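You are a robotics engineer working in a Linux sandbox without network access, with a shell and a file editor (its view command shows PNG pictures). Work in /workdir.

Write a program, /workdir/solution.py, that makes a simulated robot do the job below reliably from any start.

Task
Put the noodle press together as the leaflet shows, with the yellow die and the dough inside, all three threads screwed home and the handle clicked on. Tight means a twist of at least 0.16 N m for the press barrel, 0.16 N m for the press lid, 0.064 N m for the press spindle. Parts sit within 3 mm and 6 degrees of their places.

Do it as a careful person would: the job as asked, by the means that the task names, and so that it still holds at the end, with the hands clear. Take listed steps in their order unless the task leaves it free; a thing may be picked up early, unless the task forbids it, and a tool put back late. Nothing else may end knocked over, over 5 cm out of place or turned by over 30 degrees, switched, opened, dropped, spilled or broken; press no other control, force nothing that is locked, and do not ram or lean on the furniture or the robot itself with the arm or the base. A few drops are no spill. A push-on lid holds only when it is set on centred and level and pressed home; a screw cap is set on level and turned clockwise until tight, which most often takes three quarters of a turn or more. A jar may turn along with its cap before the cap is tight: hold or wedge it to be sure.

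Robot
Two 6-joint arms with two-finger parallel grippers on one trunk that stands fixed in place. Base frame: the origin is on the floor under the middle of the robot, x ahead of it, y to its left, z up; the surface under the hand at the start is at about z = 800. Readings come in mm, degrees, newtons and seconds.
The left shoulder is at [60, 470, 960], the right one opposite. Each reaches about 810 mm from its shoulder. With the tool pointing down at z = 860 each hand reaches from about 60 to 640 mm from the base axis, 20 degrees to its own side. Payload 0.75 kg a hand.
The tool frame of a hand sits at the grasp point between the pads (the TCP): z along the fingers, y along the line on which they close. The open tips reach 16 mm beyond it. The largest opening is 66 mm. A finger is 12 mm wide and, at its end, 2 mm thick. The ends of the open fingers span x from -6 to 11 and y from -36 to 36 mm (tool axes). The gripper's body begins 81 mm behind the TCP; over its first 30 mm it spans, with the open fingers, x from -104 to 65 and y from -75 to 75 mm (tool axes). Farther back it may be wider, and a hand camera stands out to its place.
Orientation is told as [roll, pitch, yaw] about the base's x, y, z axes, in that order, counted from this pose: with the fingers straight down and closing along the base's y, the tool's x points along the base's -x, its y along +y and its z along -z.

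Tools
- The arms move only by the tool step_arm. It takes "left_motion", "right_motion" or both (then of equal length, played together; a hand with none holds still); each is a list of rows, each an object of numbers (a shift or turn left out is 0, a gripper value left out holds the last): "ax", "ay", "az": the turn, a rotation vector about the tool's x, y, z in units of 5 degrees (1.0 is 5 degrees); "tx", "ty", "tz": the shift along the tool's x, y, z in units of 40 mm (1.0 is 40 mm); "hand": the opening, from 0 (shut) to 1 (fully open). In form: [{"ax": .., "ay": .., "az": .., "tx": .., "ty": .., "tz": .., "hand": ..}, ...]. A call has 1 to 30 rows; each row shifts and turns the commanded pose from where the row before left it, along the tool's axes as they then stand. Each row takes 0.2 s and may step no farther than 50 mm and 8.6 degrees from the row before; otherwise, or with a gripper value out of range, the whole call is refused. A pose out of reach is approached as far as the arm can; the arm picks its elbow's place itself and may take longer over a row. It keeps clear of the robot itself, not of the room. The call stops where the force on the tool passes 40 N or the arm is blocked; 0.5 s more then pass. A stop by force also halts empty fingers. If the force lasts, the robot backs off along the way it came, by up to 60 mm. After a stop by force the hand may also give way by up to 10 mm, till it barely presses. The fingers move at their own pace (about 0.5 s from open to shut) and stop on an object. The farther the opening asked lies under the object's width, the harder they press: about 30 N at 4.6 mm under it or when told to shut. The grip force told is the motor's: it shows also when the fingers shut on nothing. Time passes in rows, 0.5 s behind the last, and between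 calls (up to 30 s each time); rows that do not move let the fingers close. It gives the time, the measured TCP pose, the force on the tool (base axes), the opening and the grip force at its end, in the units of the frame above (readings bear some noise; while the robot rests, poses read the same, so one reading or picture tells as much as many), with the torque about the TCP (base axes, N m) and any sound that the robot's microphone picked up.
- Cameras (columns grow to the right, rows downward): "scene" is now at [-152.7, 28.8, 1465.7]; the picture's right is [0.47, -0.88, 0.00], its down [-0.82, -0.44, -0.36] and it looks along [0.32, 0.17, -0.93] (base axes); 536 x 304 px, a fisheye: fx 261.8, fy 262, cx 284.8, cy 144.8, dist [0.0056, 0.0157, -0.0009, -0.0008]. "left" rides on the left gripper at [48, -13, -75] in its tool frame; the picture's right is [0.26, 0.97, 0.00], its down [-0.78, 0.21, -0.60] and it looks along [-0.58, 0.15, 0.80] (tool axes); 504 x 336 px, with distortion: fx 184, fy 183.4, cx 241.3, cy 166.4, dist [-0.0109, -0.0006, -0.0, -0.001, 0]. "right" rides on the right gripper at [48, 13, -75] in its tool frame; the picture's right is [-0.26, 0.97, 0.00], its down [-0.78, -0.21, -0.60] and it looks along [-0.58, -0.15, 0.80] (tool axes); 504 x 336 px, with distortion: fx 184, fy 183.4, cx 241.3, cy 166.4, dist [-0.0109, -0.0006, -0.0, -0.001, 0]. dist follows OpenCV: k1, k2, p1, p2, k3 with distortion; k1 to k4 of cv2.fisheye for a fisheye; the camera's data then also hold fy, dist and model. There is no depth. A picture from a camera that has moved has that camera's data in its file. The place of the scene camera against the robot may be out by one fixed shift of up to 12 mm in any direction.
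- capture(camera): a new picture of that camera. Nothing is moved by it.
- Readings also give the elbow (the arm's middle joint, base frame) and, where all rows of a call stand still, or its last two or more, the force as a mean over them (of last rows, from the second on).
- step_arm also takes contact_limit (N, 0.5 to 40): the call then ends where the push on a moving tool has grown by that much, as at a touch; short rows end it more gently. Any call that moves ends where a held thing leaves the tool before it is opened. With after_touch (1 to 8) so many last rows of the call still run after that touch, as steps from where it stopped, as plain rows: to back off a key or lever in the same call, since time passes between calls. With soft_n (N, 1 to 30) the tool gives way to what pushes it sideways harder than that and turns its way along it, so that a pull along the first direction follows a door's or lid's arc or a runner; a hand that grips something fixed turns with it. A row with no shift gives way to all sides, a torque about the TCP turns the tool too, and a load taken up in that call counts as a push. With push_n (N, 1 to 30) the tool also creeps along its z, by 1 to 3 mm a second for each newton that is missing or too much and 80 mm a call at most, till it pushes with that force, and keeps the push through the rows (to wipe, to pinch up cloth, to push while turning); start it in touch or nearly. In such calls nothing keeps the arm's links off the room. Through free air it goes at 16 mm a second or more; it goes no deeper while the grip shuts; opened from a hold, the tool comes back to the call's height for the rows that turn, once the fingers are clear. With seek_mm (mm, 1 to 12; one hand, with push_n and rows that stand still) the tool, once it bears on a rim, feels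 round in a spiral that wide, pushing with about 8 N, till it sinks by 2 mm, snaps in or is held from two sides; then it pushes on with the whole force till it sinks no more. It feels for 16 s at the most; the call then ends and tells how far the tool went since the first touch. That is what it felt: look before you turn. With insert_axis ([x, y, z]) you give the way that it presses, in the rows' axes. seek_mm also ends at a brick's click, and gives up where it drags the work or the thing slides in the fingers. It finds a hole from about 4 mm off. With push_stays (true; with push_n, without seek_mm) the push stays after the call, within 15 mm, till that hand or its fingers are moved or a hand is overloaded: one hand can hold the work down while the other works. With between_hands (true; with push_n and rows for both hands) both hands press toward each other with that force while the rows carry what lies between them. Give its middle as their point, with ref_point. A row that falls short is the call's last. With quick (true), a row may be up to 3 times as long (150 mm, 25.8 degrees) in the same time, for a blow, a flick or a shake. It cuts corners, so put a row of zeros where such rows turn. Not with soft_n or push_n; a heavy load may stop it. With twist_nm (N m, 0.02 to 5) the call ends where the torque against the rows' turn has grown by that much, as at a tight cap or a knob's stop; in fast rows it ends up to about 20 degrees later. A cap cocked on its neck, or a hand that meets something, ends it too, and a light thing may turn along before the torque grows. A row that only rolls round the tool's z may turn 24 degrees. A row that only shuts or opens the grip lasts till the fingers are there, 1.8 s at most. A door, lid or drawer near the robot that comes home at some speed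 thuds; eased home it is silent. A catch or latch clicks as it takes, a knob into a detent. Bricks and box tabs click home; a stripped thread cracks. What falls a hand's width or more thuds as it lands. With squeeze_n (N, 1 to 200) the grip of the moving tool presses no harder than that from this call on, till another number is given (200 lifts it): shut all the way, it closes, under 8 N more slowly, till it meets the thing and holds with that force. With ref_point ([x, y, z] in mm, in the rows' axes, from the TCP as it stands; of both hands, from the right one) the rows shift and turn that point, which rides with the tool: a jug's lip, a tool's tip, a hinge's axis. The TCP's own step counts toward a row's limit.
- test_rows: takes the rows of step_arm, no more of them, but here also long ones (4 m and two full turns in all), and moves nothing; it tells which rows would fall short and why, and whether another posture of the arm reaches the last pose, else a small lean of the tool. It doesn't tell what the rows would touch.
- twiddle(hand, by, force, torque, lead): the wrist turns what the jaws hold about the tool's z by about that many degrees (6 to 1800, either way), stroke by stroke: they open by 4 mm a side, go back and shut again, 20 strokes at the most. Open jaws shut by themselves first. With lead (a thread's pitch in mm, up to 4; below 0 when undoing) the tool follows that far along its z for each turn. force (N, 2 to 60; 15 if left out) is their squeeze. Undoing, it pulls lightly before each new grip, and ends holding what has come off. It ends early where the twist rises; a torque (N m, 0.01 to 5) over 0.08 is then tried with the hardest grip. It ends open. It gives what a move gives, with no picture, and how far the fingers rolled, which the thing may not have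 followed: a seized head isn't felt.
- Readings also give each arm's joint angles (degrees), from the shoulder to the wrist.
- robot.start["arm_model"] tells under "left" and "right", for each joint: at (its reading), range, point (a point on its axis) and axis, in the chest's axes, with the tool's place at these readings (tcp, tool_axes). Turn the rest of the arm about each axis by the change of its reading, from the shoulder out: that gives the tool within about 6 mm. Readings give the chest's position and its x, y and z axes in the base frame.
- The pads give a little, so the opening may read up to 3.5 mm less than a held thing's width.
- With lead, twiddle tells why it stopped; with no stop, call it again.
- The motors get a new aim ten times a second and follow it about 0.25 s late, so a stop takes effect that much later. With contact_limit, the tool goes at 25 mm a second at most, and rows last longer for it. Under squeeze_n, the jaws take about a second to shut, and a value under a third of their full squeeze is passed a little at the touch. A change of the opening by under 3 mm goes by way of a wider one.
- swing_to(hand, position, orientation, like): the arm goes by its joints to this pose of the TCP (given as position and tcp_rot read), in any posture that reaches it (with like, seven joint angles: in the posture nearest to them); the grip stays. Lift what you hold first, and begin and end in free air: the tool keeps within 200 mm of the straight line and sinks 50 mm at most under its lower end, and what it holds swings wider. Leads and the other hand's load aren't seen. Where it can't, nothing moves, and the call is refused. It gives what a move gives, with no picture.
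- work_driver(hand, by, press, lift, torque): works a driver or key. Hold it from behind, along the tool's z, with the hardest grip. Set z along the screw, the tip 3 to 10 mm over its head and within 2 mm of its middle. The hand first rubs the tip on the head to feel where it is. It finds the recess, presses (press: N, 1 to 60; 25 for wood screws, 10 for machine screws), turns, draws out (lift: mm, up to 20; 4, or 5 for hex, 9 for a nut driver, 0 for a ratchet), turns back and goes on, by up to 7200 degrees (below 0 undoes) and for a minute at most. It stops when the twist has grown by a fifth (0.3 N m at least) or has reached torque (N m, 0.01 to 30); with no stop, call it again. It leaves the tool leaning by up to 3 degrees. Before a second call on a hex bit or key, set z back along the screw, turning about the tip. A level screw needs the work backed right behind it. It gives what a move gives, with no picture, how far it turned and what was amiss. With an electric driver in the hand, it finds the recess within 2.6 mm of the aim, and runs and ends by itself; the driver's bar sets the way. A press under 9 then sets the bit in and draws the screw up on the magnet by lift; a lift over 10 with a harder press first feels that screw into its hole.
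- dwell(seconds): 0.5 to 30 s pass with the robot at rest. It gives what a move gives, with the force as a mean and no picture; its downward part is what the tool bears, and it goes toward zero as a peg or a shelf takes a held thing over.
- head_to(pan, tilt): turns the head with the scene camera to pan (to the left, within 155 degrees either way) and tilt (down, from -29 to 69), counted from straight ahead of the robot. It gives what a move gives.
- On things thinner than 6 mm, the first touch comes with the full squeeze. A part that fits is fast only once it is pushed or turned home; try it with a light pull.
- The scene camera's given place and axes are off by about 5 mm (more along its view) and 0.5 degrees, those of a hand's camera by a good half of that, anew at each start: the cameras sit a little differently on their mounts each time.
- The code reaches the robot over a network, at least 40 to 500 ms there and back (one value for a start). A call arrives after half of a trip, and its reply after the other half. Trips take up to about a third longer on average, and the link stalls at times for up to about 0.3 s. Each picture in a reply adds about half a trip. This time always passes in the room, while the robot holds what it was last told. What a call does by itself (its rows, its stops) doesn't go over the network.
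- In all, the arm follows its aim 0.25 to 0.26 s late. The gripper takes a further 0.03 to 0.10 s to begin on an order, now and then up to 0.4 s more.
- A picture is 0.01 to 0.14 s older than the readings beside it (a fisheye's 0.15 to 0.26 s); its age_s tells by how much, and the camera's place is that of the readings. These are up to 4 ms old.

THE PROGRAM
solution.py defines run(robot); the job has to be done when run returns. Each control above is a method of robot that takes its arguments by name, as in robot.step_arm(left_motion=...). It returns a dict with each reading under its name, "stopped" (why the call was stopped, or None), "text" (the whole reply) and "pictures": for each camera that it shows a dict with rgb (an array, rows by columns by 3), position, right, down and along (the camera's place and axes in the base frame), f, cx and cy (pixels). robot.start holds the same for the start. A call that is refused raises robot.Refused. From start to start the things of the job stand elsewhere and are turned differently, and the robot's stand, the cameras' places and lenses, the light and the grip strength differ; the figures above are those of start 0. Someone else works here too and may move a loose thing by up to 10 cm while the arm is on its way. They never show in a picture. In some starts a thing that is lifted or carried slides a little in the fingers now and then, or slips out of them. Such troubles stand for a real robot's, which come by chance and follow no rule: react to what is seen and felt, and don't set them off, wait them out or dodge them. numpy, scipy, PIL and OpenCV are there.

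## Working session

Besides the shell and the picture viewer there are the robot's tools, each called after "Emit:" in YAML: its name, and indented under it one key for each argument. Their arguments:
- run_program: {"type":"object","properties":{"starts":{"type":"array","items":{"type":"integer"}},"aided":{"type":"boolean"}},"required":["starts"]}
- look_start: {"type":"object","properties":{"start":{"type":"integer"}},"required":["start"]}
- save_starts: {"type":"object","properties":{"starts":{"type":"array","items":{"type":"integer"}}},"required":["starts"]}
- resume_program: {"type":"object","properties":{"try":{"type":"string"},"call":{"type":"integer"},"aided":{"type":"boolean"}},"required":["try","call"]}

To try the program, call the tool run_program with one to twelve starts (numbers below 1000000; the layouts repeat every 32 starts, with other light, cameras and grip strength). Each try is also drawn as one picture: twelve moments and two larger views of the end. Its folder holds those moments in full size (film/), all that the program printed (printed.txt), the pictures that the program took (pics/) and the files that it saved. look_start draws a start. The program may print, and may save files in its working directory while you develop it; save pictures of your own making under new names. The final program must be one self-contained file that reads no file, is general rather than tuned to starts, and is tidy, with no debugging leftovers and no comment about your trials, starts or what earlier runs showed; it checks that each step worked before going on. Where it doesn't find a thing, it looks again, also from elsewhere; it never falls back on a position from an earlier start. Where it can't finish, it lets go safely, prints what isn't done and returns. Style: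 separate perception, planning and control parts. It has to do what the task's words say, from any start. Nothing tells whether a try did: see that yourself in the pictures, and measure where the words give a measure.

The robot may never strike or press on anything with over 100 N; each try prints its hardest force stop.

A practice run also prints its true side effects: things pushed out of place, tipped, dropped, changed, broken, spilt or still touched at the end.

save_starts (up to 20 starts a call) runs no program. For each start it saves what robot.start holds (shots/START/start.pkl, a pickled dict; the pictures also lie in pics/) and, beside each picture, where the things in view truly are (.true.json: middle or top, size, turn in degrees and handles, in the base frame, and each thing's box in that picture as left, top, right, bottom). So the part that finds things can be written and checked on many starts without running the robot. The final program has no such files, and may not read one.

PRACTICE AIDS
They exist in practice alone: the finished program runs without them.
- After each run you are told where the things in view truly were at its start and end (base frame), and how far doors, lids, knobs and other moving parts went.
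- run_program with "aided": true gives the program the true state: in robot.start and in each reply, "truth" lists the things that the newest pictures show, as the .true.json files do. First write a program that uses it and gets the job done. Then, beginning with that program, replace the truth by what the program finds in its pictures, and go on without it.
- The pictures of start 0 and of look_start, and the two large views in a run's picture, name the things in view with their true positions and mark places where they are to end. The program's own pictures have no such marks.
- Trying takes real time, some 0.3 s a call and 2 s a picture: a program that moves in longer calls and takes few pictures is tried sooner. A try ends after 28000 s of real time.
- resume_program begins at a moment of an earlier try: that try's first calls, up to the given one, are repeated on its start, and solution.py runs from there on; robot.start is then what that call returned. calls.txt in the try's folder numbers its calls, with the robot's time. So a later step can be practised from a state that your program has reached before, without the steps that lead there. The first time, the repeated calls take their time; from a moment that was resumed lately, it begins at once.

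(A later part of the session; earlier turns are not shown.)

```bash
cd /workdir; cat src/e_planning.py
```

```text
# ======================================================================================
# Planning
# ======================================================================================

PLENTY = 40.0       # clearances beyond this are not told apart
STROKE = 252.0      # how far the wrist turns in one go
STANDOFF = 45.0     # from how far back a part is approached


@lru_cache(maxsize=None)
def gripper_skin(opening):
    """Points on the gripper in the tool's frame, densest at the fingertips."""
    blades = fingers(opening)
    tips = np.vstack([blade.skin(4) for blade in blades[::2]])
    return np.vstack([tips[tips[:, 2] > -8]] + [blade.skin(13) for blade in blades] + [part.skin(26) for part in PALM])


def clearance(points, solids):
    """For each point, how far it is from the solids."""
    gaps = np.full(len(points), 2 * PLENTY)
    low, high = points.min(0), points.max(0)
    for solid in solids:
        middle, radius = solid.ball
        if norm(middle - np.clip(middle, low, high)) < radius + 2 * PLENTY:
            near = ((points - middle) ** 2).sum(1) < (radius + 2 * PLENTY) ** 2
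            gaps[near] = np.minimum(gaps[near], solid.distance(points[near]))
    return gaps


def aimed(bearing, lean, spin=0.0):
    """The orientation of a tool that points down, leans towards a bearing and is rolled about itself."""
    return turn(Z, bearing) @ turn(Y, -lean) @ DOWN @ turn(Z, spin)


def cheapest(options, surcharge):
    """Of (cost, option) pairs, the best once a surcharge is added that is slow to work out."""
    best = (np.inf, None)
    for cost, option in sorted(options, key=lambda pair: pair[0]):
        if cost >= best[0]:
            break
        best = min(best, (cost + surcharge(option), option), key=lambda pair: pair[0])
    return best


class Reach:
    """Tells where one arm can go, and by which way."""
    FOREARM = 32.0
    LEVERS = np.array([7, 9, 7, 5.4, 5.4, 5.4])     # mm at the tool for each degree of a joint
    FIELD = np.array([1.25, 0.87])      # half the picture's width and height, over the focal length
    SIGHT = unit([-0.31, 0, 0.95])      # in the tool's frame: the camera looks this way over the fingertips

    def __init__(self, side, calibration):
        self.side, self.calibration, self.arm = side, calibration, calibration.arms[side]

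    def joints(self, tool):
        q = self.calibration.joints(self.side, tool)
        return q if q is not None and self.arm.room(q) > 2 else None

    def strain(self, q):
        """How poorly the arm is placed for fine work: stretched, near a joint's end or with a straight wrist."""
        return (2.0 * ramp(q[2] - self.arm.crank, 50, 12) ** 2 + 1.5 * ramp(self.arm.room(q), 12, 0) ** 2
                + 2.0 * ramp(abs(q[4]), 28, 5) ** 2 + (q[3] / 90) ** 2 + 0.2 * (q[5] / 180) ** 2)

    def effort(self, *tools):
        """The greatest strain on a short way through those poses."""
        postures = []
        for tool in tools:
            postures.append(self.joints(tool))
            if postures[-1] is None or np.abs(postures[-1] - postures[0]).max() > 45:
                return np.inf
        return max(self.strain(q) for q in postures)

    def gap(self, q, opening, obstacles, load=None):
        """The clearance of the forearm, the gripper and its load (points in the tool's frame)."""
        elbow, wrist, tool = self.arm.links(q + self.calibration.errors(self.side, q))
        skin = gripper_skin(2 * round(opening / 2))
        points = apply(tool, skin if load is None else np.vstack([skin, load]))
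        return min(clearance(points, obstacles + TRUNK).min(), PLENTY,
                   clearance(np.linspace(elbow, wrist, 8), obstacles).min() - self.FOREARM)

    def crowding(self, tool, opening, things, floor):
        """The cost of working that near to the things and the floor; farther from the tips, more room is needed."""
        skin, q = gripper_skin(2 * round(opening / 2)), self.joints(tool)
        if q is None:
            return np.inf
        points = apply(tool, skin)
        needed = 1.5 + 0.09 * np.linalg.norm(skin[:, ::2] - PINCH[:3:2, 3], axis=1)
        aside, above = clearance(points, things + TRUNK), points[:, 2] - floor(points)
        elbow, wrist, _ = self.arm.links(q + self.calibration.errors(self.side, q))
        forearm = np.linspace(elbow, wrist, 8)
        arm = min(clearance(forearm, things + TRUNK).min(), forearm[:, 2].min() - COUNTER - 28) - self.FOREARM - 12
        share = (np.minimum(aside, above) / needed).min()
        if share < 0.3 or arm < 0:
            return np.inf
        aside, above = min((aside - needed).min(), arm), above - needed
        return (1.5 * ramp(aside, 14, 0) ** 2 + 0.6 * ramp(above[skin[:, 2] < -20].min(), 20, 0) + ramp(above.min(), 3, 0)
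                + (share < 1) * (3 + 8 * (1 - share)))

    def sight(self, tool, points, screens):
        """The share of the points that the hand's camera has in its picture, not hidden by the screens."""
        camera = tool @ self.calibration.mounts[self.side]
        own = apply(inv(camera), points)
        seen = (np.abs(own[:, :2]) < own[:, 2:] * self.FIELD).all(1)
        return np.mean(seen & (np.min([solid.entry(camera[:3, 3], points) for solid in screens], 0) > 1))

    def between(self, start, goal, pace, eased=False):
        """Joint readings from start (left out) to goal, no joint moving the tool by much more than pace in each.

        An eased way begins and ends gently: the shoulder is slower off the mark than the elbow, which makes the hand dip.
        """
        travel = norm(self.arm.forward(goal)[:3, 3] - self.arm.forward(start)[:3, 3])
        count = int(np.ceil(max((np.abs(goal - start) * self.LEVERS).max() / pace, travel / pace, 1))) + 2 * eased
        speeds = np.minimum(np.arange(1, count + 1) / 4, np.arange(count, 0, -1) / 2).clip(0, 1) if eased else np.ones(count)
        return list(start + np.outer(np.cumsum(speeds) / speeds.sum(), goal - start))

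    def raised(self, q, height, drawn):
        """Readings with the tool lifted to a height, and drawn in towards the shoulder at least that far."""
        tool = self.calibration.tool(self.side, q)
        inward = unit((self.arm.shoulder - tool[:3, 3]) * [1, 1, 0])
        for further in (0, 15, 30, 60, 100, 150):
            lifted = self.joints(pose(inward * (drawn + further) + Z * max(height - tool[2, 3], 0)) @ tool)
            if lifted is not None and np.abs(lifted - q)[3:].max() < 90:
                return lifted
        return None

    def route(self, start, goal, opening, obstacles, load=None, margin=25.0):
        """Corner postures of the lowest way to the goal that keeps the margin, else of the clearest; or None."""
        ends = [self.calibration.tool(self.side, q)[:3, 3] for q in (start, goal)]
        end_gaps = [self.gap(q, opening, obstacles, load) for q in (start, goal)]

        def spare(corners, beat):
            least = np.inf
            for a, b in zip([start] + corners, corners):
                for q in self.between(a, b, 25):
                    place = self.calibration.tool(self.side, q)[:3, 3]
                    wanted = min([margin] + [gap - 3 + 0.15 * norm(place - end) for gap, end in zip(end_gaps, ends)])
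                    least = min(least, self.gap(q, opening, obstacles, load) - wanted)
                    if least < beat:
                        return least
            return least

        top = max(end[2] for end in ends)
        options = [[goal]]
        for drawn, height in product((0, 90), top + np.array([0, 40, 90, 150, 230])):
            up, down = self.raised(start, height, drawn), self.raised(goal, height, drawn)
            lift, sink = (self.raised(q, min(height, end[2] + 90), 0) for q, end in zip((start, goal), ends))
            options.append([lift, up, down, sink, goal] if drawn else [up, down, goal])
        best, most = None, -0.6 * margin
        for corners in options:
            corners = [q for q in corners if q is not None]
            if (least := spare(corners, most)) > most:
                best, most = corners, least
                if most >= 0:
                    break
        return best

    def viewpoints(self, target, distance, obstacles, screens, start, earlier=(), slant=33.0):
        """Postures from which the camera sees the target, the best first; earlier lines of sight are shunned."""
        bearing = heading(target - self.arm.shoulder)
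        around = target + 12 * np.array([X, -X, Y, -Y])
        options = []
        for swung, lean, spin in product((0, -30, 30, -60, 60), (-15, 0, 15, 30, 45, 60), (0, -50, 50, -100, 100, -150, 150)):
            tool = aimed(bearing + swung, lean, spin)
            sight = tool[:3, :3] @ self.SIGHT
            eye = target - sight * distance
            tool[:3, 3] = eye - tool[:3, :3] @ self.calibration.mounts[self.side][:3, 3]
            q = self.joints(tool)
            if q is not None:
                alike = sum(4 * ramp(angle_between(sight, other), 50, 0) ** 2 for other in earlier)
                hidden = np.mean(np.min([solid.entry(eye, around) for solid in screens] + [np.ones(4)], 0) < 0.9)
                cost = ((angle_between(sight, -Z) - slant) / 18) ** 2 + np.abs(q - start).max() / 150
                options.append((cost + alike + 12 * hidden + 0.5 * self.strain(q), q))
        for _, q in sorted(options, key=lambda option: option[0]):
            if self.gap(q, MAX_OPENING, obstacles) > 22:
                yield q


@dataclass
class Grasp:
    """A planned pick: the part's pose is turned about its axis so that the grip applies as it stands."""
    side: str
    where: np.ndarray
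    grip: Grip

    @property
    def tool(self):
        return self.where @ self.grip.tool

    @property
    def opening(self):
        return min(MAX_OPENING, self.grip.width + 18)


@lru_cache(maxsize=None)
def fits_round(part, grip):
    """Whether the fingers can get to a grip and close on it without meeting the part elsewhere."""
    widths = (grip.width + 2, (grip.width + min(MAX_OPENING, grip.width + 18)) / 2, min(MAX_OPENING, grip.width + 18))
    ways = [(0, width) for width in widths] + [(back, widths[-1]) for back in (8, 16, 28)]
    return all(clearance(apply(grip.tool @ shift(z=-back), gripper_skin(2 * round(width / 2))), part.solids).min() > 0.3
               for back, width in ways)


class Planner:
    """Chooses grasps, the way a part is set on or put down, and the place for the press."""
    TURNS = [turn(Z, angle) for angle in range(0, 360, 15)]

    def __init__(self, scene, reaches):
        self.scene, self.reaches = scene, reaches
        self.blocked = []       # tool poses that the hand did not get to
        self.relayed = []       # parts that were put down, and where

    def grasp(self, part, further):
        """The best grasp on a loose part and its cost; further(side, grip) is the cost of what follows."""
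        where, things = self.scene.places[part], self.scene.things(part)
        if part is not HANDLE:
            where = where @ turn(Z, heading(where[2]))
        ends = [where] + [part.upended(where)] * (part is DOUGH)
        spins = self.TURNS[::12] if part is HANDLE else self.TURNS
        further = lru_cache(maxsize=None)(further)
        options = []
        for side, end, spin, grip in product(self.reaches, ends, spins, part.grips):
            grasp = Grasp(side, end @ spin, grip)
            tool = grasp.tool
            askew = abs(tool[2, 1])
            if tool[2, 2] > -0.3 or askew > 0.72 or not fits_round(part, grip):
                continue
            effort = self.reaches[side].effort(tool, tool @ shift(z=-STANDOFF), shift(z=20) @ tool)
            shunned = sum(3 for other in self.blocked
                          if norm(other[:3, 3] - tool[:3, 3]) < 25 and abs(other[:3, 1] @ tool[:3, 1]) > 0.85)
            options.append((grip.cost + 0.6 * effort + 3 * askew + 4 * ramp(askew, 0.4, 0.7) + shunned, grasp))

        def surcharge(grasp):
            cost = 0.0
            for back, wider, excused in ((0, 0, 0), (20, 0, 3), (STANDOFF, 12, 3)):
                if np.isfinite(cost):
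                    cost = max(cost, self.reaches[grasp.side].crowding(
                        grasp.tool @ shift(z=-back), min(grasp.opening + wider, MAX_OPENING), things,
                        lambda points: self.scene.ground.floor(points, part, where)) - excused)
            return cost + further(grasp.side, grasp.grip) if np.isfinite(cost) else cost

        return cheapest(options, surcharge)

    def standoff(self, grasp):
        """How far back along the tool's axis an approach begins: well clear of the things, if the arm reaches that far."""
        tools = {back: grasp.tool @ shift(z=-back) for back in (8, 20, 28, 35, STANDOFF, 60, 75)}
        backs = [back for back, tool in tools.items() if self.reaches[grasp.side].joints(tool) is not None]
        skin, things = gripper_skin(2 * round(grasp.opening / 2)), self.scene.things()
        return max(backs, key=lambda back: (back >= STANDOFF, min(clearance(apply(tools[back], skin), things).min(), 22)), default=0)

    def placing(self, side, part, tool, width, goals, above, drawback=lambda where: 0.0):
        """The cost and the best of the goal poses, turned about the vertical, for a part held by that tool pose."""
        reach, things = self.reaches[side], self.scene.things(part)

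        def surcharge(where):
            if part is HANDLE and clearance(apply(where, part.skin[::4]), things + TRUNK).min() < 12 and where[2, 3] < COUNTER + 50:
                return np.inf
            return drawback(where) + reach.crowding(where @ tool, min(width + 8, MAX_OPENING), things,
                                                    lambda points: COUNTER + BOARD * (self.scene.ground.room(points, 1000) < 4))

        @lru_cache(maxsize=None)
        def best_turn(index):
            turned = [about(part.middle(goals[index][1]), spin) @ goals[index][1] for spin in self.TURNS]
            return cheapest([(reach.effort(shift(z=above) @ where @ tool, where @ tool, where @ tool @ shift(z=-20)), where)
                             for where in turned], surcharge)

        cost, index = cheapest([(cost, index) for index, (cost, _) in enumerate(goals)], lambda index: best_turn(index)[0])
        return cost, None if index is None else best_turn(index)[1]

    def sight(self, side, tool, opening, carried):
        """How much of the stand a hand's camera sees past its fingers and the solids that it carries."""
        stand = self.scene.stand
        tower = [solid for part, where in self.scene.fitted.items() for solid in placed(part.solids, stand @ where)]
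        return self.reaches[side].sight(tool, apply(stand, PLATE_RIM), placed(fingers(opening) + carried, tool) + tower)

    def outlooks(self, side, tool, opening, load):
        """Poses at or near a tool's pose from which the camera sees much of the stand, the best first."""
        reach, options = self.reaches[side], []
        for way in [0 * Z] + [np.r_[far * bearing, up] for far, up, bearing in product((70, 140), (20, 70), COMPASS)]:
            sight = self.sight(side, pose(way) @ tool, opening, load.solids if load else [])
            options.append((3 * ramp(sight, 0.45, 0) + norm(way) / 200, way))
        for _, way in sorted(options, key=lambda option: option[0]):
            q = reach.joints(pose(way) @ tool)
            if q is not None and (not way.any() or reach.gap(q, opening, self.scene.obstacles(), load and load.skin) > 20):
                yield pose(way) @ tool

    def setting_on(self, side, step, tool, width):
        """The cost and the pose for setting a held part on: the camera should see the stand, and the handle lie along it."""
        stand, carried = self.scene.stand, placed(step.part.solids, inv(tool))
        level = step.rim - 4 if step.part is PISTON else max(step.rest, step.rim - 22)

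        def drawback(where):
            sight = self.sight(side, shift(z=step.hover - level) @ where @ tool, width, carried)
            if sight < 0.1 and (where @ tool @ self.reaches[side].calibration.mounts[side])[2, 2] > -0.2:
                return np.inf
            across = step.part is HANDLE and abs(where[:3, 0] @ stand[:3, 1]) > 0.1
            return 3 * ramp(sight, 0.5, 0.2) + 4 * ramp(sight, 0.2, 0.1) + 3 * across + 0.7 * (side == "right")

        return self.placing(side, step.part, tool, width, [(0, stand @ shift(z=level))], step.hover - level, drawback)

    def lowest_level(self, step, where, tool, width):
        """How deep a part can be brought before the fingers, about to open, come near the press."""
        points = apply(inv(self.scene.stand) @ where @ tool, gripper_skin(2 * round(min(width + 5, MAX_OPENING) / 2)))
        level = step.rim - 4
        while level > step.rest and clearance(points + Z * (level - 1 + COUNTER - where[2, 3]), self.scene.landmark()).min() > 1.5:
            level -= 1
        return max(level, step.rest)

    def direct(self, step):
        """The best grasp with which a part can be set on at once, and its cost."""
        return self.grasp(step.part, lambda side, grip: self.setting_on(side, step, grip.tool, grip.width)[0])

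    def rests(self, part):
        """Level spots from which the left hand can take a part well, with their costs."""
        ground, things, reach = self.scene.ground, self.scene.things(part), self.reaches["left"]
        radius = max(18, *(solid.radius for solid in part.solids))
        spots = ground.level_spots(radius + 4)
        spots = spots[np.linalg.norm((spots - reach.arm.shoulder)[:, :2], axis=1) < 720]
        free = np.min([clearance(spots + Z * height, things) for height in (5, 35, 66)], 0) - radius
        options = []
        for spot, gap in zip(spots[free > 15], free[free > 15]):
            level, bearing = part.grips[0].tool[2, 3], heading(spot - reach.arm.shoulder)
            tools = {lean: pose(spot + Z * level, aimed(bearing, lean)) for lean in (0, 20, 40)}
            cost = min(0.6 * reach.effort(tool, tool @ shift(z=-STANDOFF)) + lean / 20 for lean, tool in tools.items())
            cost += ramp(gap, 55, 15) + ramp(spot[0] - ground.edge, 110, 35) + norm(spot - self.scene.stand[:3, 3]) / 500
            options.append((cost + sum(4 for other, used in self.relayed if other is part and norm(used - spot) < 45), spot))
        chosen = []
        for cost, spot in sorted(options, key=lambda option: option[0]):
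            if np.isfinite(cost) and all(norm(spot - other) > 45 for _, other in chosen):
                chosen.append((cost, spot))
        return chosen

    def onward(self, step):
        """What it costs at best to take a part from where it is put down and set it on, and a function for what a pose adds."""
        part, things = step.part, self.scene.things(step.part)
        ways = [(grip.cost + self.setting_on(side, step, grip.tool, grip.width)[0], (reach, grip))
                for (side, reach), grip in product(self.reaches.items(), part.grips[:5])]
        least = min(12, *(cost for cost, _ in ways))

        def fetching(reach, grip, seats):
            tools = [seat @ grip.tool for seat in seats]
            return cheapest([(0.6 * reach.effort(tool, tool @ shift(z=-STANDOFF)), tool) for tool in tools],
                            lambda tool: reach.crowding(tool, min(grip.width + 18, MAX_OPENING), things, lambda points: COUNTER))[0]

        @lru_cache(maxsize=None)
        def taking(x, y, bearing):
            seats = [shift(x, y, COUNTER) @ turn(Z, bearing) @ spin for spin in self.TURNS[::12 if part is HANDLE else 2]]
            return cheapest(ways, lambda way: fetching(*way, seats))[0]

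        def more(where):
            bearing = 15 * round(heading(where[:3, 0]) / 15) % 180 * (part is HANDLE)
            return min(6, taking(*np.round(part.middle(where)[:2]), bearing) - least) if tilt(where) < 60 else 6

        return least, more

    def putting_down(self, side, part, tool, width, rests, drawback):
        """The cost and the pose for putting a held part down: upright if it can be, else tipped or on its side."""
        across = unit(tool[:3, 1] * [1, 1, 0])
        spans = [norm(spot - self.reaches[side].arm.shoulder) for _, spot in rests]
        rests = sorted([(cost + 2 * ramp(span, 600, 760), spot) for (cost, spot), span in zip(rests, spans) if span < 760],
                       key=lambda rest: rest[0])
        tipping = np.degrees(np.arctan2(np.hypot(*part.skin[part.skin[:, 2] < 1, :2].T).max(), part.height / 2))
        goals = []
        for angle in (0, 15, -15, 30, -30, 45, -45, 90, -90, 135, -135, 180):
            posture = turn(across, angle) @ shift(z=-part.height / 2)
            posture = shift(z=-part.lowest(posture)) @ posture
            cost = abs(angle) / 12 if abs(angle) < tipping - 8 else 0 if abs(angle) == 90 else 9
            if -0.3 > (posture @ tool)[2, 2]:
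                goals += [(cost + more, pose(spot) @ posture) for more, spot in rests[:14 if angle == 0 else 4]]
        return self.placing(side, part, tool, width, goals, 30, drawback)

    def relay(self, step):
        """The best grasp for bringing a part to a better place, and the cost of the whole way."""
        part, rests, (least, more) = step.part, self.rests(step.part), self.onward(step)
        cost, grasp = self.grasp(part, lambda side, grip: self.putting_down(side, part, grip.tool, grip.width, rests, more)[0])
        return cost + least, grasp

    def fetching(self, step):
        """The cost, the grasp to take a part with, and whether it is set on with that grasp or put down first."""
        cost, grasp = self.direct(step)
        if cost > 3.5:
            roundabout, detour = self.relay(step)
            if roundabout + 1 < cost:
                return roundabout + 1, detour, False
        return cost, grasp, True

    def resting_place(self, side, load):
        """Where to put a held part down; failing a better place, where it was picked up."""
        step = next(step for step in STEPS if step.part is load.part)
        _, where = self.putting_down(side, load.part, inv(load.pose), load.width, self.rests(load.part), self.onward(step)[1])
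        return load.origin if where is None else where

    def turning(self, part, plain):
        """The grasp for turning a part on the press from above, with the wrist wound back, or None.

        A slight lean spares a stretched arm.
        """
        reach = self.reaches["left"]
        seat = self.scene.stand @ shift(z=self.scene.fitted[part][2, 3])
        upright = pose(plain.tool[2, 3] * Z, plain.tool)
        sideways = np.cross(unit((seat[:3, 3] - reach.arm.shoulder) * [1, 1, 0]), Z) @ seat[:3, :3]
        options = []
        for lean, spin in product((0, 2, 4, 6), self.TURNS):
            leaning = about(apply(upright, PINCH[2, 3] * Z), rot(sideways * lean))
            grasp = Grasp("left", seat, Grip(leaning @ spin @ upright, plain.width, 0))
            q = reach.joints(grasp.tool)
            if q is not None and abs(reach.arm.mirror * q[5] + STROKE / 2) < 9:
                options.append((0.25 * lean, grasp))
        return cheapest(options, lambda grasp: reach.effort(grasp.tool, shift(z=8) @ grasp.tool))[1]

    def pressing(self, top):
        """The cost, and the hand and its pose, for pressing on a spot with the shut fingertips."""
        options = []
        for (side, reach), lean, spin in product(self.reaches.items(), (0, 10, 20, 30, 40), (0, 90, -90)):
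            tool = pose(top[:3, 3], aimed(heading(top[:3, 3] - reach.arm.shoulder), lean, spin)) @ shift(-3, 0, -17)
            options.append((reach.effort(tool, shift(z=35) @ tool) + lean / 30 + 0.5 * (side == "right"), (side, tool)))
        return min(options, key=lambda option: option[0])

    def site_cost(self, places):
        """How poorly the arms can work on a press that stands at those places."""
        spans = {}
        for side, step, lean in (("left", STEPS[-2], 0), ("right", STEPS[-1], 50)):
            arm, tool = self.reaches[side].arm, step.part.grips[0].tool
            ahead = np.linalg.norm(places[..., :2] - arm.shoulder[:2], axis=-1) - arm.hand * np.sin(np.radians(lean))
            up = COUNTER + step.rim + tool[2, 3] + arm.hand * np.cos(np.radians(lean)) - arm.shoulder[2]
            spans[side] = np.hypot(ahead, up) - arm.upper - arm.fore
        return (2.5 * ramp(spans["left"], -50, -5) ** 2 + 10 * ramp(spans["left"], -5, 100)
                + 1.5 * ramp(spans["right"], -45, -5) ** 2 + 4 * ramp(places[..., 0], 290, 240))

    def dragging(self, handhold):
        """A grasp on the press and a free way to slide it to where the arms work clearly better on it, or None."""
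        stand, ground, others = self.scene.stand, self.scene.ground, self.scene.others(*self.scene.fitted)
        ways = np.array(tiles((-180, 60), (-60, 220), 5, 0))
        costs = self.site_cost(stand[:3, 3] + ways) - self.site_cost(stand[:3, 3]) + np.linalg.norm(ways, axis=1) / 200
        ways, costs = ways[costs < -1.5], costs[costs < -1.5]
        feet = STAND.skin[STAND.skin[:, 2] < 1]
        overhang = 22.0 * (np.abs(feet[:, 1]) > 40)
        feet, skin = apply(stand, feet), apply(stand, STAND.skin[::2])
        shares = np.linspace(0, 1, 9)
        rooms = ground.room(feet + shares[:, None, None, None] * ways[:, None], overhang).min(2)
        free = (rooms >= np.minimum(rooms[0], 6)).all(0)
        costs += ramp(ground.room(feet + ways[:, None]).min(1), 8, -16)
        outline = box(-85, 85, -72, 72, 0, 300).moved(stand)
        loose = np.vstack([apply(where, part.skin[::3]) for part, where in self.scene.places.items()] + [0 * Z])

        @lru_cache(maxsize=None)
        def best_grasp(index):
            gaps = [clearance(skin + share * ways[index], others).min() for share in shares]
            apart, apart_now = (outline.distance(loose - way).min() for way in (ways[index], 0))
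            if min(gaps) < min(gaps[0], 8) or apart < min(apart_now, 15):
                return np.inf, None
            options = []
            for (side, reach), spin, grip in product(self.reaches.items(), self.TURNS[::2], HANDHOLDS[handhold]):
                grasp = Grasp(side, stand @ spin, grip)
                effort = reach.effort(grasp.tool, grasp.tool @ shift(z=-STANDOFF), pose(1.2 * ways[index]) @ grasp.tool)
                options.append((0.3 * (grip.cost + effort) + 1.5 * ramp(apart, 45, 15), grasp))
            return cheapest(options, lambda grasp: 0.3 * sum(
                self.reaches[grasp.side].crowding(pose(way) @ grasp.tool, grasp.opening, others, lambda points: COUNTER)
                for way in (0 * Z, ways[index])))

        cost, index = cheapest(list(zip(costs[free], np.flatnonzero(free))), lambda index: best_grasp(index)[0])
        return (best_grasp(index)[1], ways[index]) if cost < -0.5 else None
```

```bash
cd /workdir; cat src/d_scene.py; cat src/b_models.py
```

```text
# ======================================================================================
# Perception: what stands where
# ======================================================================================

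def tiles(xs, ys, step, level=COUNTER + BOARD / 2):
    """The middles of the squares that cover a stretch of the counter."""
    return [np.array([x, y, level]) for x in np.arange(*xs, step) + step / 2 for y in np.arange(*ys, step) + step / 2]


def find_large(view, part, centres, reach, screens=()):
    """The best fit of a large upright thing in a single view."""
    fits = [refine([view], part.solids, fit.pose, (15, 15, 5, 0.7, 0.7, 5), (6, 4, 3, 2, 1, 0.8), screens)
            for fit in distinct(part, search(view, part, centres, reach, screens), 3, 1)]
    return max(fits, key=lambda fit: fit.score, default=Fit(np.eye(4)))


def levelled(part, where):
    """A pose made truly upright if it is nearly so."""
    return about(apply(where, Z * 0.8 * part.height), swing(where[:3, 2], Z)) @ where if tilt(where) < 5.5 else where


def settled(part, where, views, screens):
    """A fitted pose with the right end up, for the parts whose ends look much alike."""
    if part is BARREL and tilt(where) > 60 and thread_on_top(views, where, screens) < 0:
        where = part.upended(where)
    if part in (BARREL, DOUGH) and tilt(where) > 110:
        where = part.upended(where)
    return levelled(part, where)


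def refit_held(view, part, tool, held, screens):
    """The fit of a part between the fingers, where it may have slid or swung; its pose is in the tool's frame."""
    solids, fits = placed(part.solids, inv(PINCH) @ held), []
    for slid in [np.eye(4)] + [shift(z=down) @ turn(Y, swung) for down in (0, 7) for swung in (0, -14, 14, -32, 32)][1:]:
        fits.append(refine([view], solids, tool @ PINCH @ slid, (2.5, 0.6, 2.5, 1.5, 4, 1.5), (3, 2, 1.5, 1, 0.8), screens))
        if fits[0].score > part.sure + 0.1:
            break
    best = max(fits, key=lambda fit: fit.score * (1 if fit is fits[0] else 0.8))
    return Fit(inv(tool) @ best.pose @ inv(PINCH) @ held, best.score, best.share)


class Ground:
    """A map of the counter from the hands' views: where it is bare or plain, and where its front edge runs."""
    CELL = 4.0
    XS, YS = np.arange(132, 780, CELL), np.arange(-520, 760, CELL)

    def __init__(self, views, screens, stand):
        self.cells = np.stack(np.meshgrid(self.XS, self.YS, [COUNTER + 3], indexing="ij"), -1)[:, :, 0]
        lights, edges = [], []
        for view in views:
            light, uv = blur(view.rgb.max(2).astype(np.float32), 0.7), view.project(self.cells)
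            hidden = (sample(view.covered(view.screens + screens), uv) > 0) | ((uv < 0) | (uv > view.size - 1)).any(-1)
            hidden |= (self.cells - view.eye) @ view.camera[:3, 2] < 20
            lights.append(np.ma.array(sample(light / np.percentile(light, 97), uv), mask=hidden))
            steep = np.linalg.norm(np.dstack(gradients(blur(view.lab, 0.7))), axis=2)
            edges.append(np.ma.array(cv2.dilate(sample(steep, uv), np.ones((3, 3))), mask=hidden))
        lights = np.ma.stack(lights)
        middling = np.ma.median(lights, 0)
        known = np.float32(~np.ma.getmaskarray(middling))
        filled = np.where(known, middling.filled(0), (blur(middling.filled(0) * known, 4) + 1e-3) / (blur(known, 4) + 1e-3))
        self.bright = cv2.morphologyEx(np.uint8(filled > 0.5), cv2.MORPH_OPEN, np.ones((3, 3)))

        darkening = np.ma.clip(np.ma.log((lights[:, :-2] + 0.05) / (lights[:, 2:] + 0.05)), -0.3, 0.3)
        darkening = darkening[:, :, np.abs(self.YS - 100) < 400].mean((0, 2)).filled(0) * (self.XS[1:-1] < stand[0, 3] - 50)
        self.edge = max(self.XS[1:-1][np.flatnonzero(darkening >= 0.75 * darkening.max())[-1]], BASE_FRONT + 10)
        self.bright[self.XS < self.edge + 8] = 0
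        self.plain = np.ma.median(np.ma.stack(edges), 0).filled(np.inf) < 5

    def renew(self, later):
        """Takes over from a later map what has become plain."""
        self.bright[later.plain] = later.bright[later.plain]
        self.plain |= later.plain

    @property
    def rooms(self):
        return self._extents(self.bright == 0)

    def _extents(self, mask):
        """For each cell, how far the mask reaches round it."""
        return self.CELL * cv2.distanceTransform(np.pad(np.uint8(mask), 1), cv2.DIST_L2, 5)[1:-1, 1:-1]

    def level_spots(self, radius):
        """Places on the counter or on a board that are plain that far round."""
        ahead = self.cells[..., 0]
        spots = np.dstack([self.cells[..., :2], COUNTER + BOARD * self.bright])
        wanted = (self._extents(self.plain) > radius) & (ahead > max(self.edge + 35, BASE_FRONT + 60)) & (ahead < self.edge + 360)
        return spots[::3, ::3][wanted[::3, ::3]]

    def _at(self, image, points):
        return image[tuple(np.clip(np.round((points[..., k] - steps[0]) / self.CELL).astype(int), 0, len(steps) - 1)
                           for k, steps in enumerate((self.XS, self.YS)))]

    def room(self, points, overhang=0.0):
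        """How far the bare counter reaches round the points."""
        return np.minimum(self._at(self.rooms, points), points[..., 0] - self.edge + overhang)

    def floor(self, points, part, where):
        """The height of the floor under the points, judged by a part that rests on it or on a board."""
        on_board = self._at(self.bright, apply(where, part.skin)).mean() > 0.6 and not 8 < tilt(where) < 70
        return part.lowest(where) + BOARD * self._at(self.bright, points) * (not on_board)


class Scene:
    """What is known of the things on the counter."""
    DOUBT = 0.04        # a thing seen from afar may score that much less

    def __init__(self, calibration):
        self.calibration = calibration
        self.places = {}        # loose things: their poses
        self.fitted = {}        # parts on the press: their poses in the stand's frame
        self.fast = []          # those of them that are screwed home
        self.ground = None

    @property
    def stand(self):
        return self.calibration.stand()

    def landmark(self):
        """The stand and what is fast on it, in the stand's frame."""
        return STAND.solids + [solid for part in self.fast for solid in placed(part.solids, self.fitted[part])]

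    def others(self, *without):
        """The solids of all things but the landmark."""
        poses = {**self.places, **{part: self.stand @ where for part, where in self.fitted.items() if part not in self.fast}}
        return [solid for part, where in poses.items() if part not in without for solid in placed(part.solids, where)]

    def things(self, *without):
        return placed(self.landmark(), self.stand) + self.others(*without)

    def obstacles(self, *without):
        """What to keep clear of on the way: the things, what lies low on the counter, and what stands at its back."""
        if self.ground is None:
            return self.things(*without) + [box(0, 1500, -1500, 1500, 0, COUNTER + 112)]
        return self.things(*without) + [box(0, 1500, -1500, 1500, 0, COUNTER + 28),
                                        box(self.ground.edge + 470, 1500, -1500, 1500, 0, COUNTER + 300)]

    def find_press(self, view, carried):
        """The fit of the landmark in a view; the search widens till it is found."""
        stand, landmark, screens, fits = self.stand, self.landmark(), self.others() + carried, []
        for guess in (lambda: stand, lambda: search_stand(view, STAND.solids, stand, 36),
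                      lambda: find_large(view, STAND, [stand[:3, 3]], 120, carried).pose):
            where = guess()
            fits.append(refine([view], landmark, where @ turn(Z, 180 * (where[:3, 0] @ stand[:3, 0] < 0)), screens=screens))
            if fits[-1].score > STAND.sure + 0.15:
                break
        return max(fits, key=lambda fit: fit.score)

    def track(self, part, view, where):
        """Where a part that is being screwed on stands now, or None."""
        screens = placed(self.landmark(), self.stand)
        fit = refine([view], part.solids, where, (4, 4, 3, 0.7, 0.7, 10), (5, 3, 2, 1.5, 1, 0.8), screens)
        return pose(levelled(part, fit.pose)[:3, 3], where) if fit.score > 0.3 else None

    def find_on_press(self, step, view, seat):
        """The fit of a part that was set on, in the stand's frame; seat is the stand's pose in that view."""
        part, spin = step.part, pose(rotation=self.fitted[step.part])
        screens = placed(self.landmark(), seat) + self.others(*self.fitted)
        levels = [step.home] if step.inside else np.linspace(step.home, step.rim, int((step.rim - step.home) / 7) + 2)
        fits = [refine([view], part.solids, seat @ shift(z=level) @ spin, (1.5, 1.5, 4, 3, 3, 10), (3, 2, 1.5, 1, 0.8), screens)
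                for level in levels]
        best = max(fits, key=lambda fit: fit.score)
        return Fit(inv(seat) @ best.pose, best.score, best.share)

    def take_stock(self, parts, searched, views):
        for part in parts:
            fit = self.find(part, searched, views)
            if fit.score > part.sure - self.DOUBT:
                self.places[part] = settled(part, fit.pose, views, self.things(part))

    def find(self, part, searched, views):
        """Looks for a part all over the counter: the searched views name places, and all views judge them."""
        screens, tried, best = self.things(part), [], Fit(np.eye(4))
        for view in searched:
            size = 180 if view.fisheye else 120
            centres = tiles((self.ground.edge - 10, self.ground.edge + 440), (-460, 660), size) + [apply(self.stand, 70 * Z)]
            centres = np.array(centres)[view.shows(np.array(centres)) | view.fisheye]
            fits = search(view, part, centres, size / 2, screens) if len(centres) else []
            first = len(tried)
            for fit in fits:
                middle = part.middle(fit.pose)
                if len(tried) >= first + (5 if view.fisheye else 3) or fit.score < 0.4 * fits[0].score:
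                    break
                if any(norm(middle - other) < 40 for other in tried):
                    continue
                tried.append(middle)
                seeing = witnesses(part, fit.pose, views, screens)
                if len(seeing) > 1:
                    fit = examine(part, seeing, np.r_[middle[:2], part.lowest(fit.pose)], 30, screens, slack=3)
                    if fit.score > best.score and self.possible(part, fit.pose):
                        best = fit
                    if best.score > part.sure + 0.12:
                        return best
            if best.score > part.sure - self.DOUBT:
                break
        return best

    def possible(self, part, where):
        """Whether the part could be there: not sunk into the counter or into another thing."""
        middle = part.middle(where)[None]
        return part.lowest(where) > COUNTER - 16 and all(solid.distance(middle)[0] > 0 for solid in self.things(part))


# ======================================================================================
# Models of the things and of the robot
# ======================================================================================

COUNTER = 800.0
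BOARD = 10.0        # the thickness of the boards
DOWN = pose(rotation=np.diag([-1.0, 1.0, -1.0]))
PINCH = shift(1, 0, 11)     # where the fingertips bear, in the tool's frame
SIDEWAYS = pose(rotation=np.array([Y, Z, X]).T)
LEG = [(-72, 0), (72, 0), (72, 8), (30, 62), (-30, 62), (-72, 8)]


@dataclass(frozen=True, eq=False)
class Grip:
    """A way to hold a part: the tool's pose in the part's frame, and the width between the fingers."""
    tool: np.ndarray
    width: float
    cost: float


def grips(height, width, leans, rise=0.0, frame=np.eye(4), cost=0.0):
    """Grips across the axis at a height, the tool leaning from the axis.

    A leaning grip sits higher by rise, and its tips reach past the axis so that the part cannot squirt out.
    """
    past = min(width / 9, (width - 22) / 4)
    return [Grip(frame @ shift(np.sign(lean) * past * ramp(abs(lean), 0, 45), 0, height + rise * ramp(abs(lean), 0, 45))
                 @ turn(Y, -lean) @ DOWN @ inv(PINCH), width, cost + abs(lean) / 90 + 0.4 * (lean < 0)) for lean in leans]


@dataclass(frozen=True, eq=False)
class Part:
    """A thing on the counter. It stands on z = 0; a part of the press has its axis along z, the way it goes in."""
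    name: str
    solids: list
    sure: float             # the score from which a fit to the pictures is believed
    tilts: tuple = (0,)     # at which it may come to rest
    turns: float = 0.0      # the range of turns about its axis that look different
    grips: list = ()        # the first is the plain one from above

    @cached_property
    def skin(self):
        return np.vstack([solid.skin(max(7, solid.ball[1] / 8)) for solid in self.solids])

    @cached_property
    def height(self):
        return self.skin[:, 2].max()

    def middle(self, where):
        return apply(where, Z * self.height / 2)

    def upended(self, where):
        return where @ shift(z=self.height) @ turn(X, 180)

    def lowest(self, where):
        return apply(where, self.skin)[:, 2].min()

    def resting(self, tilted, bearing=0.0):
        """The pose in which it rests on z = 0 with its middle over the origin."""
        where = turn(Z, bearing) @ turn(X, tilted) @ shift(z=-self.height / 2)
        return shift(z=-self.lowest(where)) @ where

    @cached_property
    def postures(self):
        """Resting poses, close enough together to find any other from."""
        radius = np.linalg.norm(self.skin - Z * self.height / 2, axis=1).max()
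        found = []
        for angle in self.tilts:
            span = 360 if angle % 180 else self.turns
            count = np.radians(span) * radius / 9 * (1 if self.turns else np.sin(np.radians(angle)))
            bearings = np.linspace(-span / 2, span / 2, max(1, round(count)), endpoint=False)
            found += [self.resting(angle, bearing) for bearing in bearings]
        return found


LEANS = (0, 15, 30, 40, 50, 60, -15, -30, -45)
STEEP = (75, 90, -60, -90)
BACKWARDS = (110, 125, 140, -115, -135)

STAND = Part("stand", [Solid("red", 62, 70, polygon=rounded_rectangle(85, 40, 12)),
                       Solid("red", 69.6, 83.6, polygon=LEG, frame=SIDEWAYS, ribs=True),
                       Solid("red", -83.6, -69.6, polygon=LEG, frame=SIDEWAYS, ribs=True),
                       Solid("steel", 70, 82, 21.7, bore=16.1)],
             0.55, turns=180, grips=grips(79.5, 43.4, (0, 15, 30), rise=3))
PLATE_RIM = STAND.solids[0].edges(np.zeros(3), 25)[0]
DIE = Part("die", [Solid("yellow", 0, 6.8, 15.2), Solid("yellow", 6.8, 15.5, 22, fillet=0.2)],
           0.55, (0, 24, 90, 156, 180), grips=grips(14.5, 44, LEANS) + grips(12, 44, STEEP + BACKWARDS))
BARREL = Part("barrel", [Solid("steel", 0, 89, 25.5, bore=22.6), Solid("steel", 89, 100.3, 25.5, bore=22.6)],
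              0.5, (0, 12, 90), grips=grips(78, 51.2, LEANS + STEEP, rise=-14) + grips(36, 51.2, BACKWARDS))
DOUGH = Part("dough", [Solid("beige", 0, 49.3, 20.4, fillet=2.7)],
             0.45, (0, 22, 48, 70, 90), grips=grips(43, 41, LEANS + STEEP, rise=-4))
PISTON = Part("piston", [Solid("black", 0, 10.7, 22.3, fillet=0.2), Solid("black", 10.7, 23, 11.3, fillet=0.5)],
              0.4, (0, 21, 90, 138, 180),
              grips=grips(20, 22, LEANS, rise=2.5) + grips(7, 44, STEEP + BACKWARDS + (45, -45), cost=1))
LID = Part("lid", [Solid("red", 0, 17.3, 29.1), Solid("red", 17.3, 31.6, 12.6, bore=6.7)],
           0.45, (0, 15, 90, 140, 180),
           grips=grips(27.5, 26, LEANS, rise=3) + grips(10, 59.2, STEEP + BACKWARDS + (45, -45), cost=1))
SPINDLE = Part("spindle", [Solid("steel", 0, 63, 5.8), Solid("steel", 63, 78.5, 12.5), Solid("steel", 78.5, 92, 4.9)],
               0.36, (0, 84), grips=grips(69, 26, LEANS + STEEP + BACKWARDS, rise=1.5))
HANDLE = Part("handle", [Solid("black", 0, 31.6, 11.8, fillet=0.5),
                         Solid("brown", -56.5, 56.5, 7.8, frame=shift(z=24) @ SIDEWAYS, fillet=3.5)],
              0.38, (0, 90, 180), turns=180,
              grips=grips(20, 24, LEANS + BACKWARDS, rise=2) + [
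                  grip for roll, flip in product((-35, 35, -90, 90, -145, 145, 180), (0, 180))
                  for grip in grips(2, 16, (0, 30), frame=shift(26, 0, 24) @ turn(X, roll) @ turn(Z, flip), cost=1.5)])
PARTS = (DIE, LID, HANDLE, BARREL, DOUGH, PISTON, SPINDLE)      # the plainest to see first

LEAFLET = Part("leaflet", [Solid("white", -210, 210, polygon=face, frame=turn(Z, -90) @ SIDEWAYS, ribs=True)
                           for face in (rectangle(-96, 96, 0, 1), [(-96, 0), (-95, 0), (39, 265), (38, 265)])],
               0.4, turns=30)
HOLDER = Part("holder", [Solid("white", 0, 30, 12, bore=6)], 0.3)


@dataclass(frozen=True)
class Thread:
    """How a part is screwed on."""
    pitch: float
    binding: float          # the twist (N m) at which running it down ends
    tight: float            # the twist to which it is then tightened
    wrench: Grip            # the grip for that


@dataclass(frozen=True)
class Step:
    """A step of the leaflet. Levels are those of the part's foot over the counter."""
    part: Part
    rim: float              # where it may first touch the press
    rest: float             # where it rests once it is set on
    home: float             # where it ends
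    leeway: float           # by how much it may be higher than rest and still count as set on
    thread: Thread = None

    @property
    def inside(self):
        """Whether the part goes into the barrel."""
        return self.rim - self.rest > 20

    @property
    def hover(self):
        """The level at which it is lined up; a part that goes inside is hard to tell from the barrel's mouth near it."""
        return self.rim + (36 if self.inside else 20)

    @property
    def telling(self):
        """Whether the level at which the part lands tells that it has gone on; if not, it has to be seen centred."""
        return self.rest + self.leeway < self.rim

    def holds(self, fit):
        """Whether a fit in the stand's frame shows the part set on: centred, upright and low enough."""
        middle = self.part.middle(fit.pose)
        return (fit.score > 0.25 and norm(middle[:2]) < 4 and tilt(fit.pose) < 8
                and self.home - 5 < fit.pose[2, 3] < self.rest + min(self.leeway, 5) + 1)


STEPS = (Step(DIE, 82, 76, 76, 3),
         Step(BARREL, 92, 79, 70, 4, Thread(3, 0.22, 0.35, BARREL.grips[0])),
         Step(DOUGH, 170, 92, 92, 60),
         Step(PISTON, 170, 142, 142, 20),
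         Step(LID, 170, 167, 158, 3, Thread(3, 0.18, 0.35, grips(10, 59.2, [0])[0])),
         Step(SPINDLE, 189, 187, 167, 4.5, Thread(5, 0.1, 0.16, SPINDLE.grips[0])),
         Step(HANDLE, 259, 248, 245, 5))
HANDHOLDS = {STAND: STAND.grips, BARREL: grips(28, 51.2, (0, 15, 30), frame=shift(z=70))}     # for sliding the press

MAX_OPENING = 66.0

# One finger in the tool's frame, with y counted from its inner face, and the rest of the gripper.
FINGER = [Hull([(8, 0.3, 17.5), (-2, 0.1, 17), (8, 2.3, 16), (-2, 2.3, 16), (17, 24, -30), (18, 4, -30),
                (-26, 6.5, -50), (-22, 22, -50), (17, 30, -50), (18, 6, -50)]),
          Hull([(17, 4, -30), (17, 24, -30), (25, 5, -39), (25, 25, -39), (29, 6, -47), (29, 26, -47),
                (29, 6, -56), (29, 26, -56), (24, 8, -80), (24, 30, -80), (-25, 6.5, -50), (-22, 26, -50),
                (-18, 10, -80), (-18, 30, -80)])]
PALM = [box(-32, 30, -75, 75, -115, -78), box(-108, -32, -24, 24, -148, -90), box(30, 68, -28, 28, -115, -70),
        box(-30, 45, -35, 35, -215, -115)]
# The three edges of a finger that its camera sees against the room.
FINGER_EDGES = [((6.0, 0.4, 17.5), (0.1, 0.2, 17.0), 6), ((-3.4, 0.5, 12.8), (-18.7, 4.7, -30.0), 24),
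                ((8.6, 1.9, 14.9), (12.4, 12.5, -6.1), 16)]
BASE_FRONT = 182.0
TRUNK = [box(-300, 125, -560, 560, 700, 900), box(-300, BASE_FRONT, -620, 620, 700, 815)]
MIRROR = np.diag([1.0, -1.0, 1.0, 1.0])


def fingers(opening):
    one = placed(FINGER, shift(y=max(opening, 0) / 2))
    return one + placed(one, MIRROR)


class Arm:
    """Kinematics of one arm as its motors tell them."""

    def __init__(self, side, start):
        model = start["arm_model"][side]
        points = np.array(model["point"]) + start["chest position"]
        self.shoulder, elbow, wrist = points[1], points[3], points[5]
        self.upper, self.fore = norm(elbow - self.shoulder), norm(wrist - elbow)
        self.hand = norm(np.array(model["tcp"]) + start["chest position"] - wrist)
        self.mirror = np.sign(model["axis"][0][2])
        forward = rot(Z * self.mirror * model["at"][0])[:, 0]
        upper = elbow - self.shoulder
        self.crank = np.degrees(np.arctan2(upper @ forward, upper[2])) - model["at"][1]
        self.low, self.high = np.delete(np.array(model["range"]), 2, axis=0).T

    def links(self, q):
        """The elbow, the wrist and the tool's pose."""
        base = rot(Z * self.mirror * q[0])
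        elbow = self.shoulder + base @ rot(Y * (q[1] + self.crank))[:, 2] * self.upper
        fore = base @ rot(Y * (q[1] + q[2]))
        wrist = elbow + fore[:, 2] * self.fore
        tool = fore @ rot(Z * self.mirror * q[3]) @ rot(Y * q[4]) @ rot(Z * self.mirror * q[5])
        return elbow, wrist, pose(wrist + tool[:, 2] * self.hand, tool)

    def forward(self, q):
        return self.links(q)[2]

    def inverse(self, tool):
        """Joint angles with the elbow up and the forearm least rolled; None beyond the arm's length."""
        wrist = tool[:3, 3] - tool[:3, 2] * self.hand - self.shoulder
        span = norm(wrist)
        if not 120 < span < self.upper + self.fore - 0.5:
            return None
        base = heading(wrist)
        raised = np.degrees(np.arccos((self.upper ** 2 + span ** 2 - self.fore ** 2) / (2 * self.upper * span)))
        bent = np.degrees(np.arccos((span ** 2 - self.upper ** 2 - self.fore ** 2) / (2 * self.upper * self.fore)))
        shoulder, elbow = angle_between(wrist, Z) - raised - self.crank, bent + self.crank
        rest = (rot(Z * base) @ rot(Y * (shoulder + elbow))).T @ tool[:3, :3]
        roll, pitch, spin = heading(rest[:, 2]), angle_between(rest[:, 2], Z), heading([-rest[2, 0], rest[2, 1]])
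        if abs(roll) > 90 and pitch < 60:
            roll, pitch, spin = wrap(roll + 180), -pitch, wrap(spin + 180)
        return np.array([self.mirror * base, shoulder, elbow, self.mirror * roll, pitch, self.mirror * spin])

    def room(self, q):
        """How far the joints are from their ends and the elbow from being stretched."""
        return min((q - self.low).min(), (self.high - q).min(), q[2] - self.crank - 12)

    def loads(self, q):
        """Rough torques of the arm's weight on the shoulder and the elbow (N m)."""
        elbow, wrist, tool = self.links(q)
        ahead = rot(Z * self.mirror * q[0])[:, 0]
        masses = np.array([0.8, 0.8, 0.9]) * 9.81e-3
        levers = np.array([(self.shoulder + elbow) / 2, (elbow + wrist) / 2, wrist + 80 * tool[:3, 2]]) @ ahead
        return np.array([masses @ (levers - self.shoulder @ ahead), masses[1:] @ (levers[1:] - elbow @ ahead)])
```

```bash
cd /workdir; ls runs | tail -30; cat dev/gm.py; cat dev/t6.py; cat dev/s; cat dev/sh.py | head -60
```

```text
024_start12
024_start13
024_start14
024_start17
024_start3
024_start6
025_start0
025_start12
025_start14
025_start9
026_start0
026_start12
026_start14
026_start18
027_start0
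027_start14
027_start22
027_start4
028_start1
028_start10
028_start11
028_start14
028_start15
028_start16
028_start2
028_start22
028_start25
028_start5
028_start7
028_start8
"""gm.py RUN shot ...: ground maps -> m.png"""
from t6 import *
ims=[]
for run in sys.argv[1:]:
    sc,pl,S=scene_of(run,-1); g=sc.ground; g.plains=g._extents(g.plain)
    im=np.zeros(g.bright.shape+(3,),np.uint8); im[g.bright>0]=(110,110,110); im[g.plains>0,1]+=50; im[g.plains>22,2]=255
    im=cv2.resize(im,None,fx=2,fy=2,interpolation=cv2.INTER_NEAREST)
    P=lambda p:(int((p[1]-g.YS[0])/2),int((p[0]-g.XS[0])/2))
    for c,s in pl.rests(HANDLE): cv2.circle(im,P(s),4,(255,255,0),-1)
    for n,w in sc.places.items(): cv2.circle(im,P(w[:3,3]),8,(255,0,0),1)
    cv2.circle(im,P(sc.stand[:3,3]),20,(255,0,0),2)
    for y in(470,-470): cv2.circle(im,P([60,y]),300,(255,255,255),1)
    ims.append(np.ascontiguousarray(im[::-1,::-1]))
from PIL import Image
ims+= [ims[0]*0]*(len(ims)%2)
Image.fromarray(np.vstack([np.hstack(ims[k:k+2]) for k in range(0,len(ims),2)])).save('m.png')
from sh import *
def scene_of(run,i):
    d=sorted(glob.glob(f'/workdir/runs/{run}*'))[0]; S=shots(run); C=pickle.load(open(d+'/cal.pkl','rb'))
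    arms={h:Arm(h,C['start']) for h in('left','right')}; cal=Calibration(arms,C['mounts']); cal.state=C['state']; s=S[i]
    cal.set_stand(s['stand'],1,1); sc=Scene(cal); P={**PART,'leaflet':LEAFLET,'holder':HOLDER}
    sc.places={P[n]:w for n,w in s['places'].items()}; sc.fitted={P[n]:w for n,w in s['fitted'].items()}; sc.fast=[P[n] for n in s['fast']]
    g=sc.ground=Ground.__new__(Ground); g.__dict__.update(C['ground']); g.edge=max(g.edge,192); g.bright[g.XS<g.edge+8]=0; g.__dict__.pop('rooms',0)
    if hasattr(g,'plains'): g.plain=g.plains>0
    if not hasattr(g,'plain'):
        k=next(i for i,s in enumerate(S) if 'die' in s.get('places',{}))
        vs=[View(s['pic'],cal.camera(s['cam'],s['q']),placed(fingers(s['opening']),cal.tool(s['cam'],s['q']))) for s in S[:k] if 'q' in s]
        sc.ground=Ground(vs,placed(STAND.solids,S[k]['stand'])+placed(LEAFLET.solids,S[k]['places']['leaflet']),S[k]['stand'])
    return sc,Planner(sc,{h:Reach(h,cal) for h in arms}),S
def G(g): return 'none' if g is None else f"{g.side} w{g.grip.width} lean{tilt(g.grip.tool@DOWN):.0f} tool-tilt{tilt(g.tool@DOWN):.0f} hd{heading(g.tool[:3,2]):.0f}"
if __name__=='__main__':
    for r in('023_start12','023_start14','023_start17'):
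        sc,pl,S=scene_of(r,21)
        for h in(STAND,BARREL):
            t=time.process_time(); p=pl.dragging(h); print(r,sc.stand[:2,3],pl.site_cost(sc.stand[:3,3]),p and (G(p[0]),p[1],pl.site_cost(sc.stand[:3,3]+p[1])),time.process_time()-t)
    sc,pl,S=scene_of('023_start13',84); t=time.process_time(); c,g=pl.relay(HANDLE); print(c,G(g),time.process_time()-t)
    c,w=pl.putting_down(g.side,HANDLE,g.grip.tool,24,pl.rests(HANDLE)); print(c,w[:3,3],tilt(w),heading(w[:3,0])); sc.places[HANDLE]=w; c,g=pl.direct(STEPS[-1]); print(c,G(g))
#!/bin/bash
# s RUN FROM TO [n]: log between two patterns, without calls
/workdir/dev/l $1 ${W:-150} | sed -n "/$2/,/$3/p" | grep -v '^ *#\|^bears\|^> release\|^> recover' | sed 's/ cpu[0-9.=]*//' | head -${4:-60}
"""sh.py RUN i j k ... [raw] [z=half_mm]: shots with their fits -> dev/m.png"""
from lib import *
def unp(d):
    s=Solid.__new__(Solid); s.__dict__.update(d); return s
def shots(run): return pickle.load(open(sorted(glob.glob(f'/workdir/runs/{run}*'))[0]+'/shots.pkl','rb'))
def vw(s):
    if 'camera' not in s: return View(s['pic'],told_pose(s['pic']))
    return View(s['pic'],s['camera'],placed(fingers(s['opening']),s['tool']))
if __name__=='__main__':
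    S=shots(sys.argv[1]); ims=[]; idx=[int(a) for a in sys.argv[2:] if a.lstrip('-').isdigit()]
    zoom=[float(a[2:]) for a in sys.argv if a.startswith('z=')]
    for i in idx:
        s=S[i]; v=vw(s); sc=1.25 if len(idx)>1 else 2.4
        M=np.array([[sc,0,sc/2-.5],[0,sc,sc/2-.5]]); size=(int(v.size[0]*sc),int(v.size[1]*sc))
        if zoom and s['fits']:
            n,sol,w=s['fits'][-1 if 'first' not in sys.argv else 0]; sol=[unp(d) for d in sol]
            c=apply(v.camera@w,np.mean([x.ball[0] for x in sol],0)); uv=v.project(c); k=200/(zoom[0]*v.focal[0]/norm(c-v.eye))
            M=np.array([[k,0,200-k*uv[0]],[0,k,200-k*uv[1]]]); size=(400,400)
        im=cv2.warpAffine((255*(v.rgb/255.)**.7).astype(np.uint8),M,size,flags=cv2.INTER_CUBIC)
        if 'raw' not in sys.argv:
            for n,sol,w in s['fits']:
                l=outline(v,[unp(d) for d in sol],v.camera@w)
                for u,t in l.uv@M[:,:2].T+M[:,2]: cv2.circle(im,(int(u*16),int(t*16)),10,(0,255,255) if n=='press' else (0,255,0),-1,cv2.LINE_AA,4)
        cv2.putText(im,str(i),(4,16),0,.55,(255,255,0),1); ims.append(im)
    tile(ims,3 if zoom else 2 if len(ims)>1 else 1)
```

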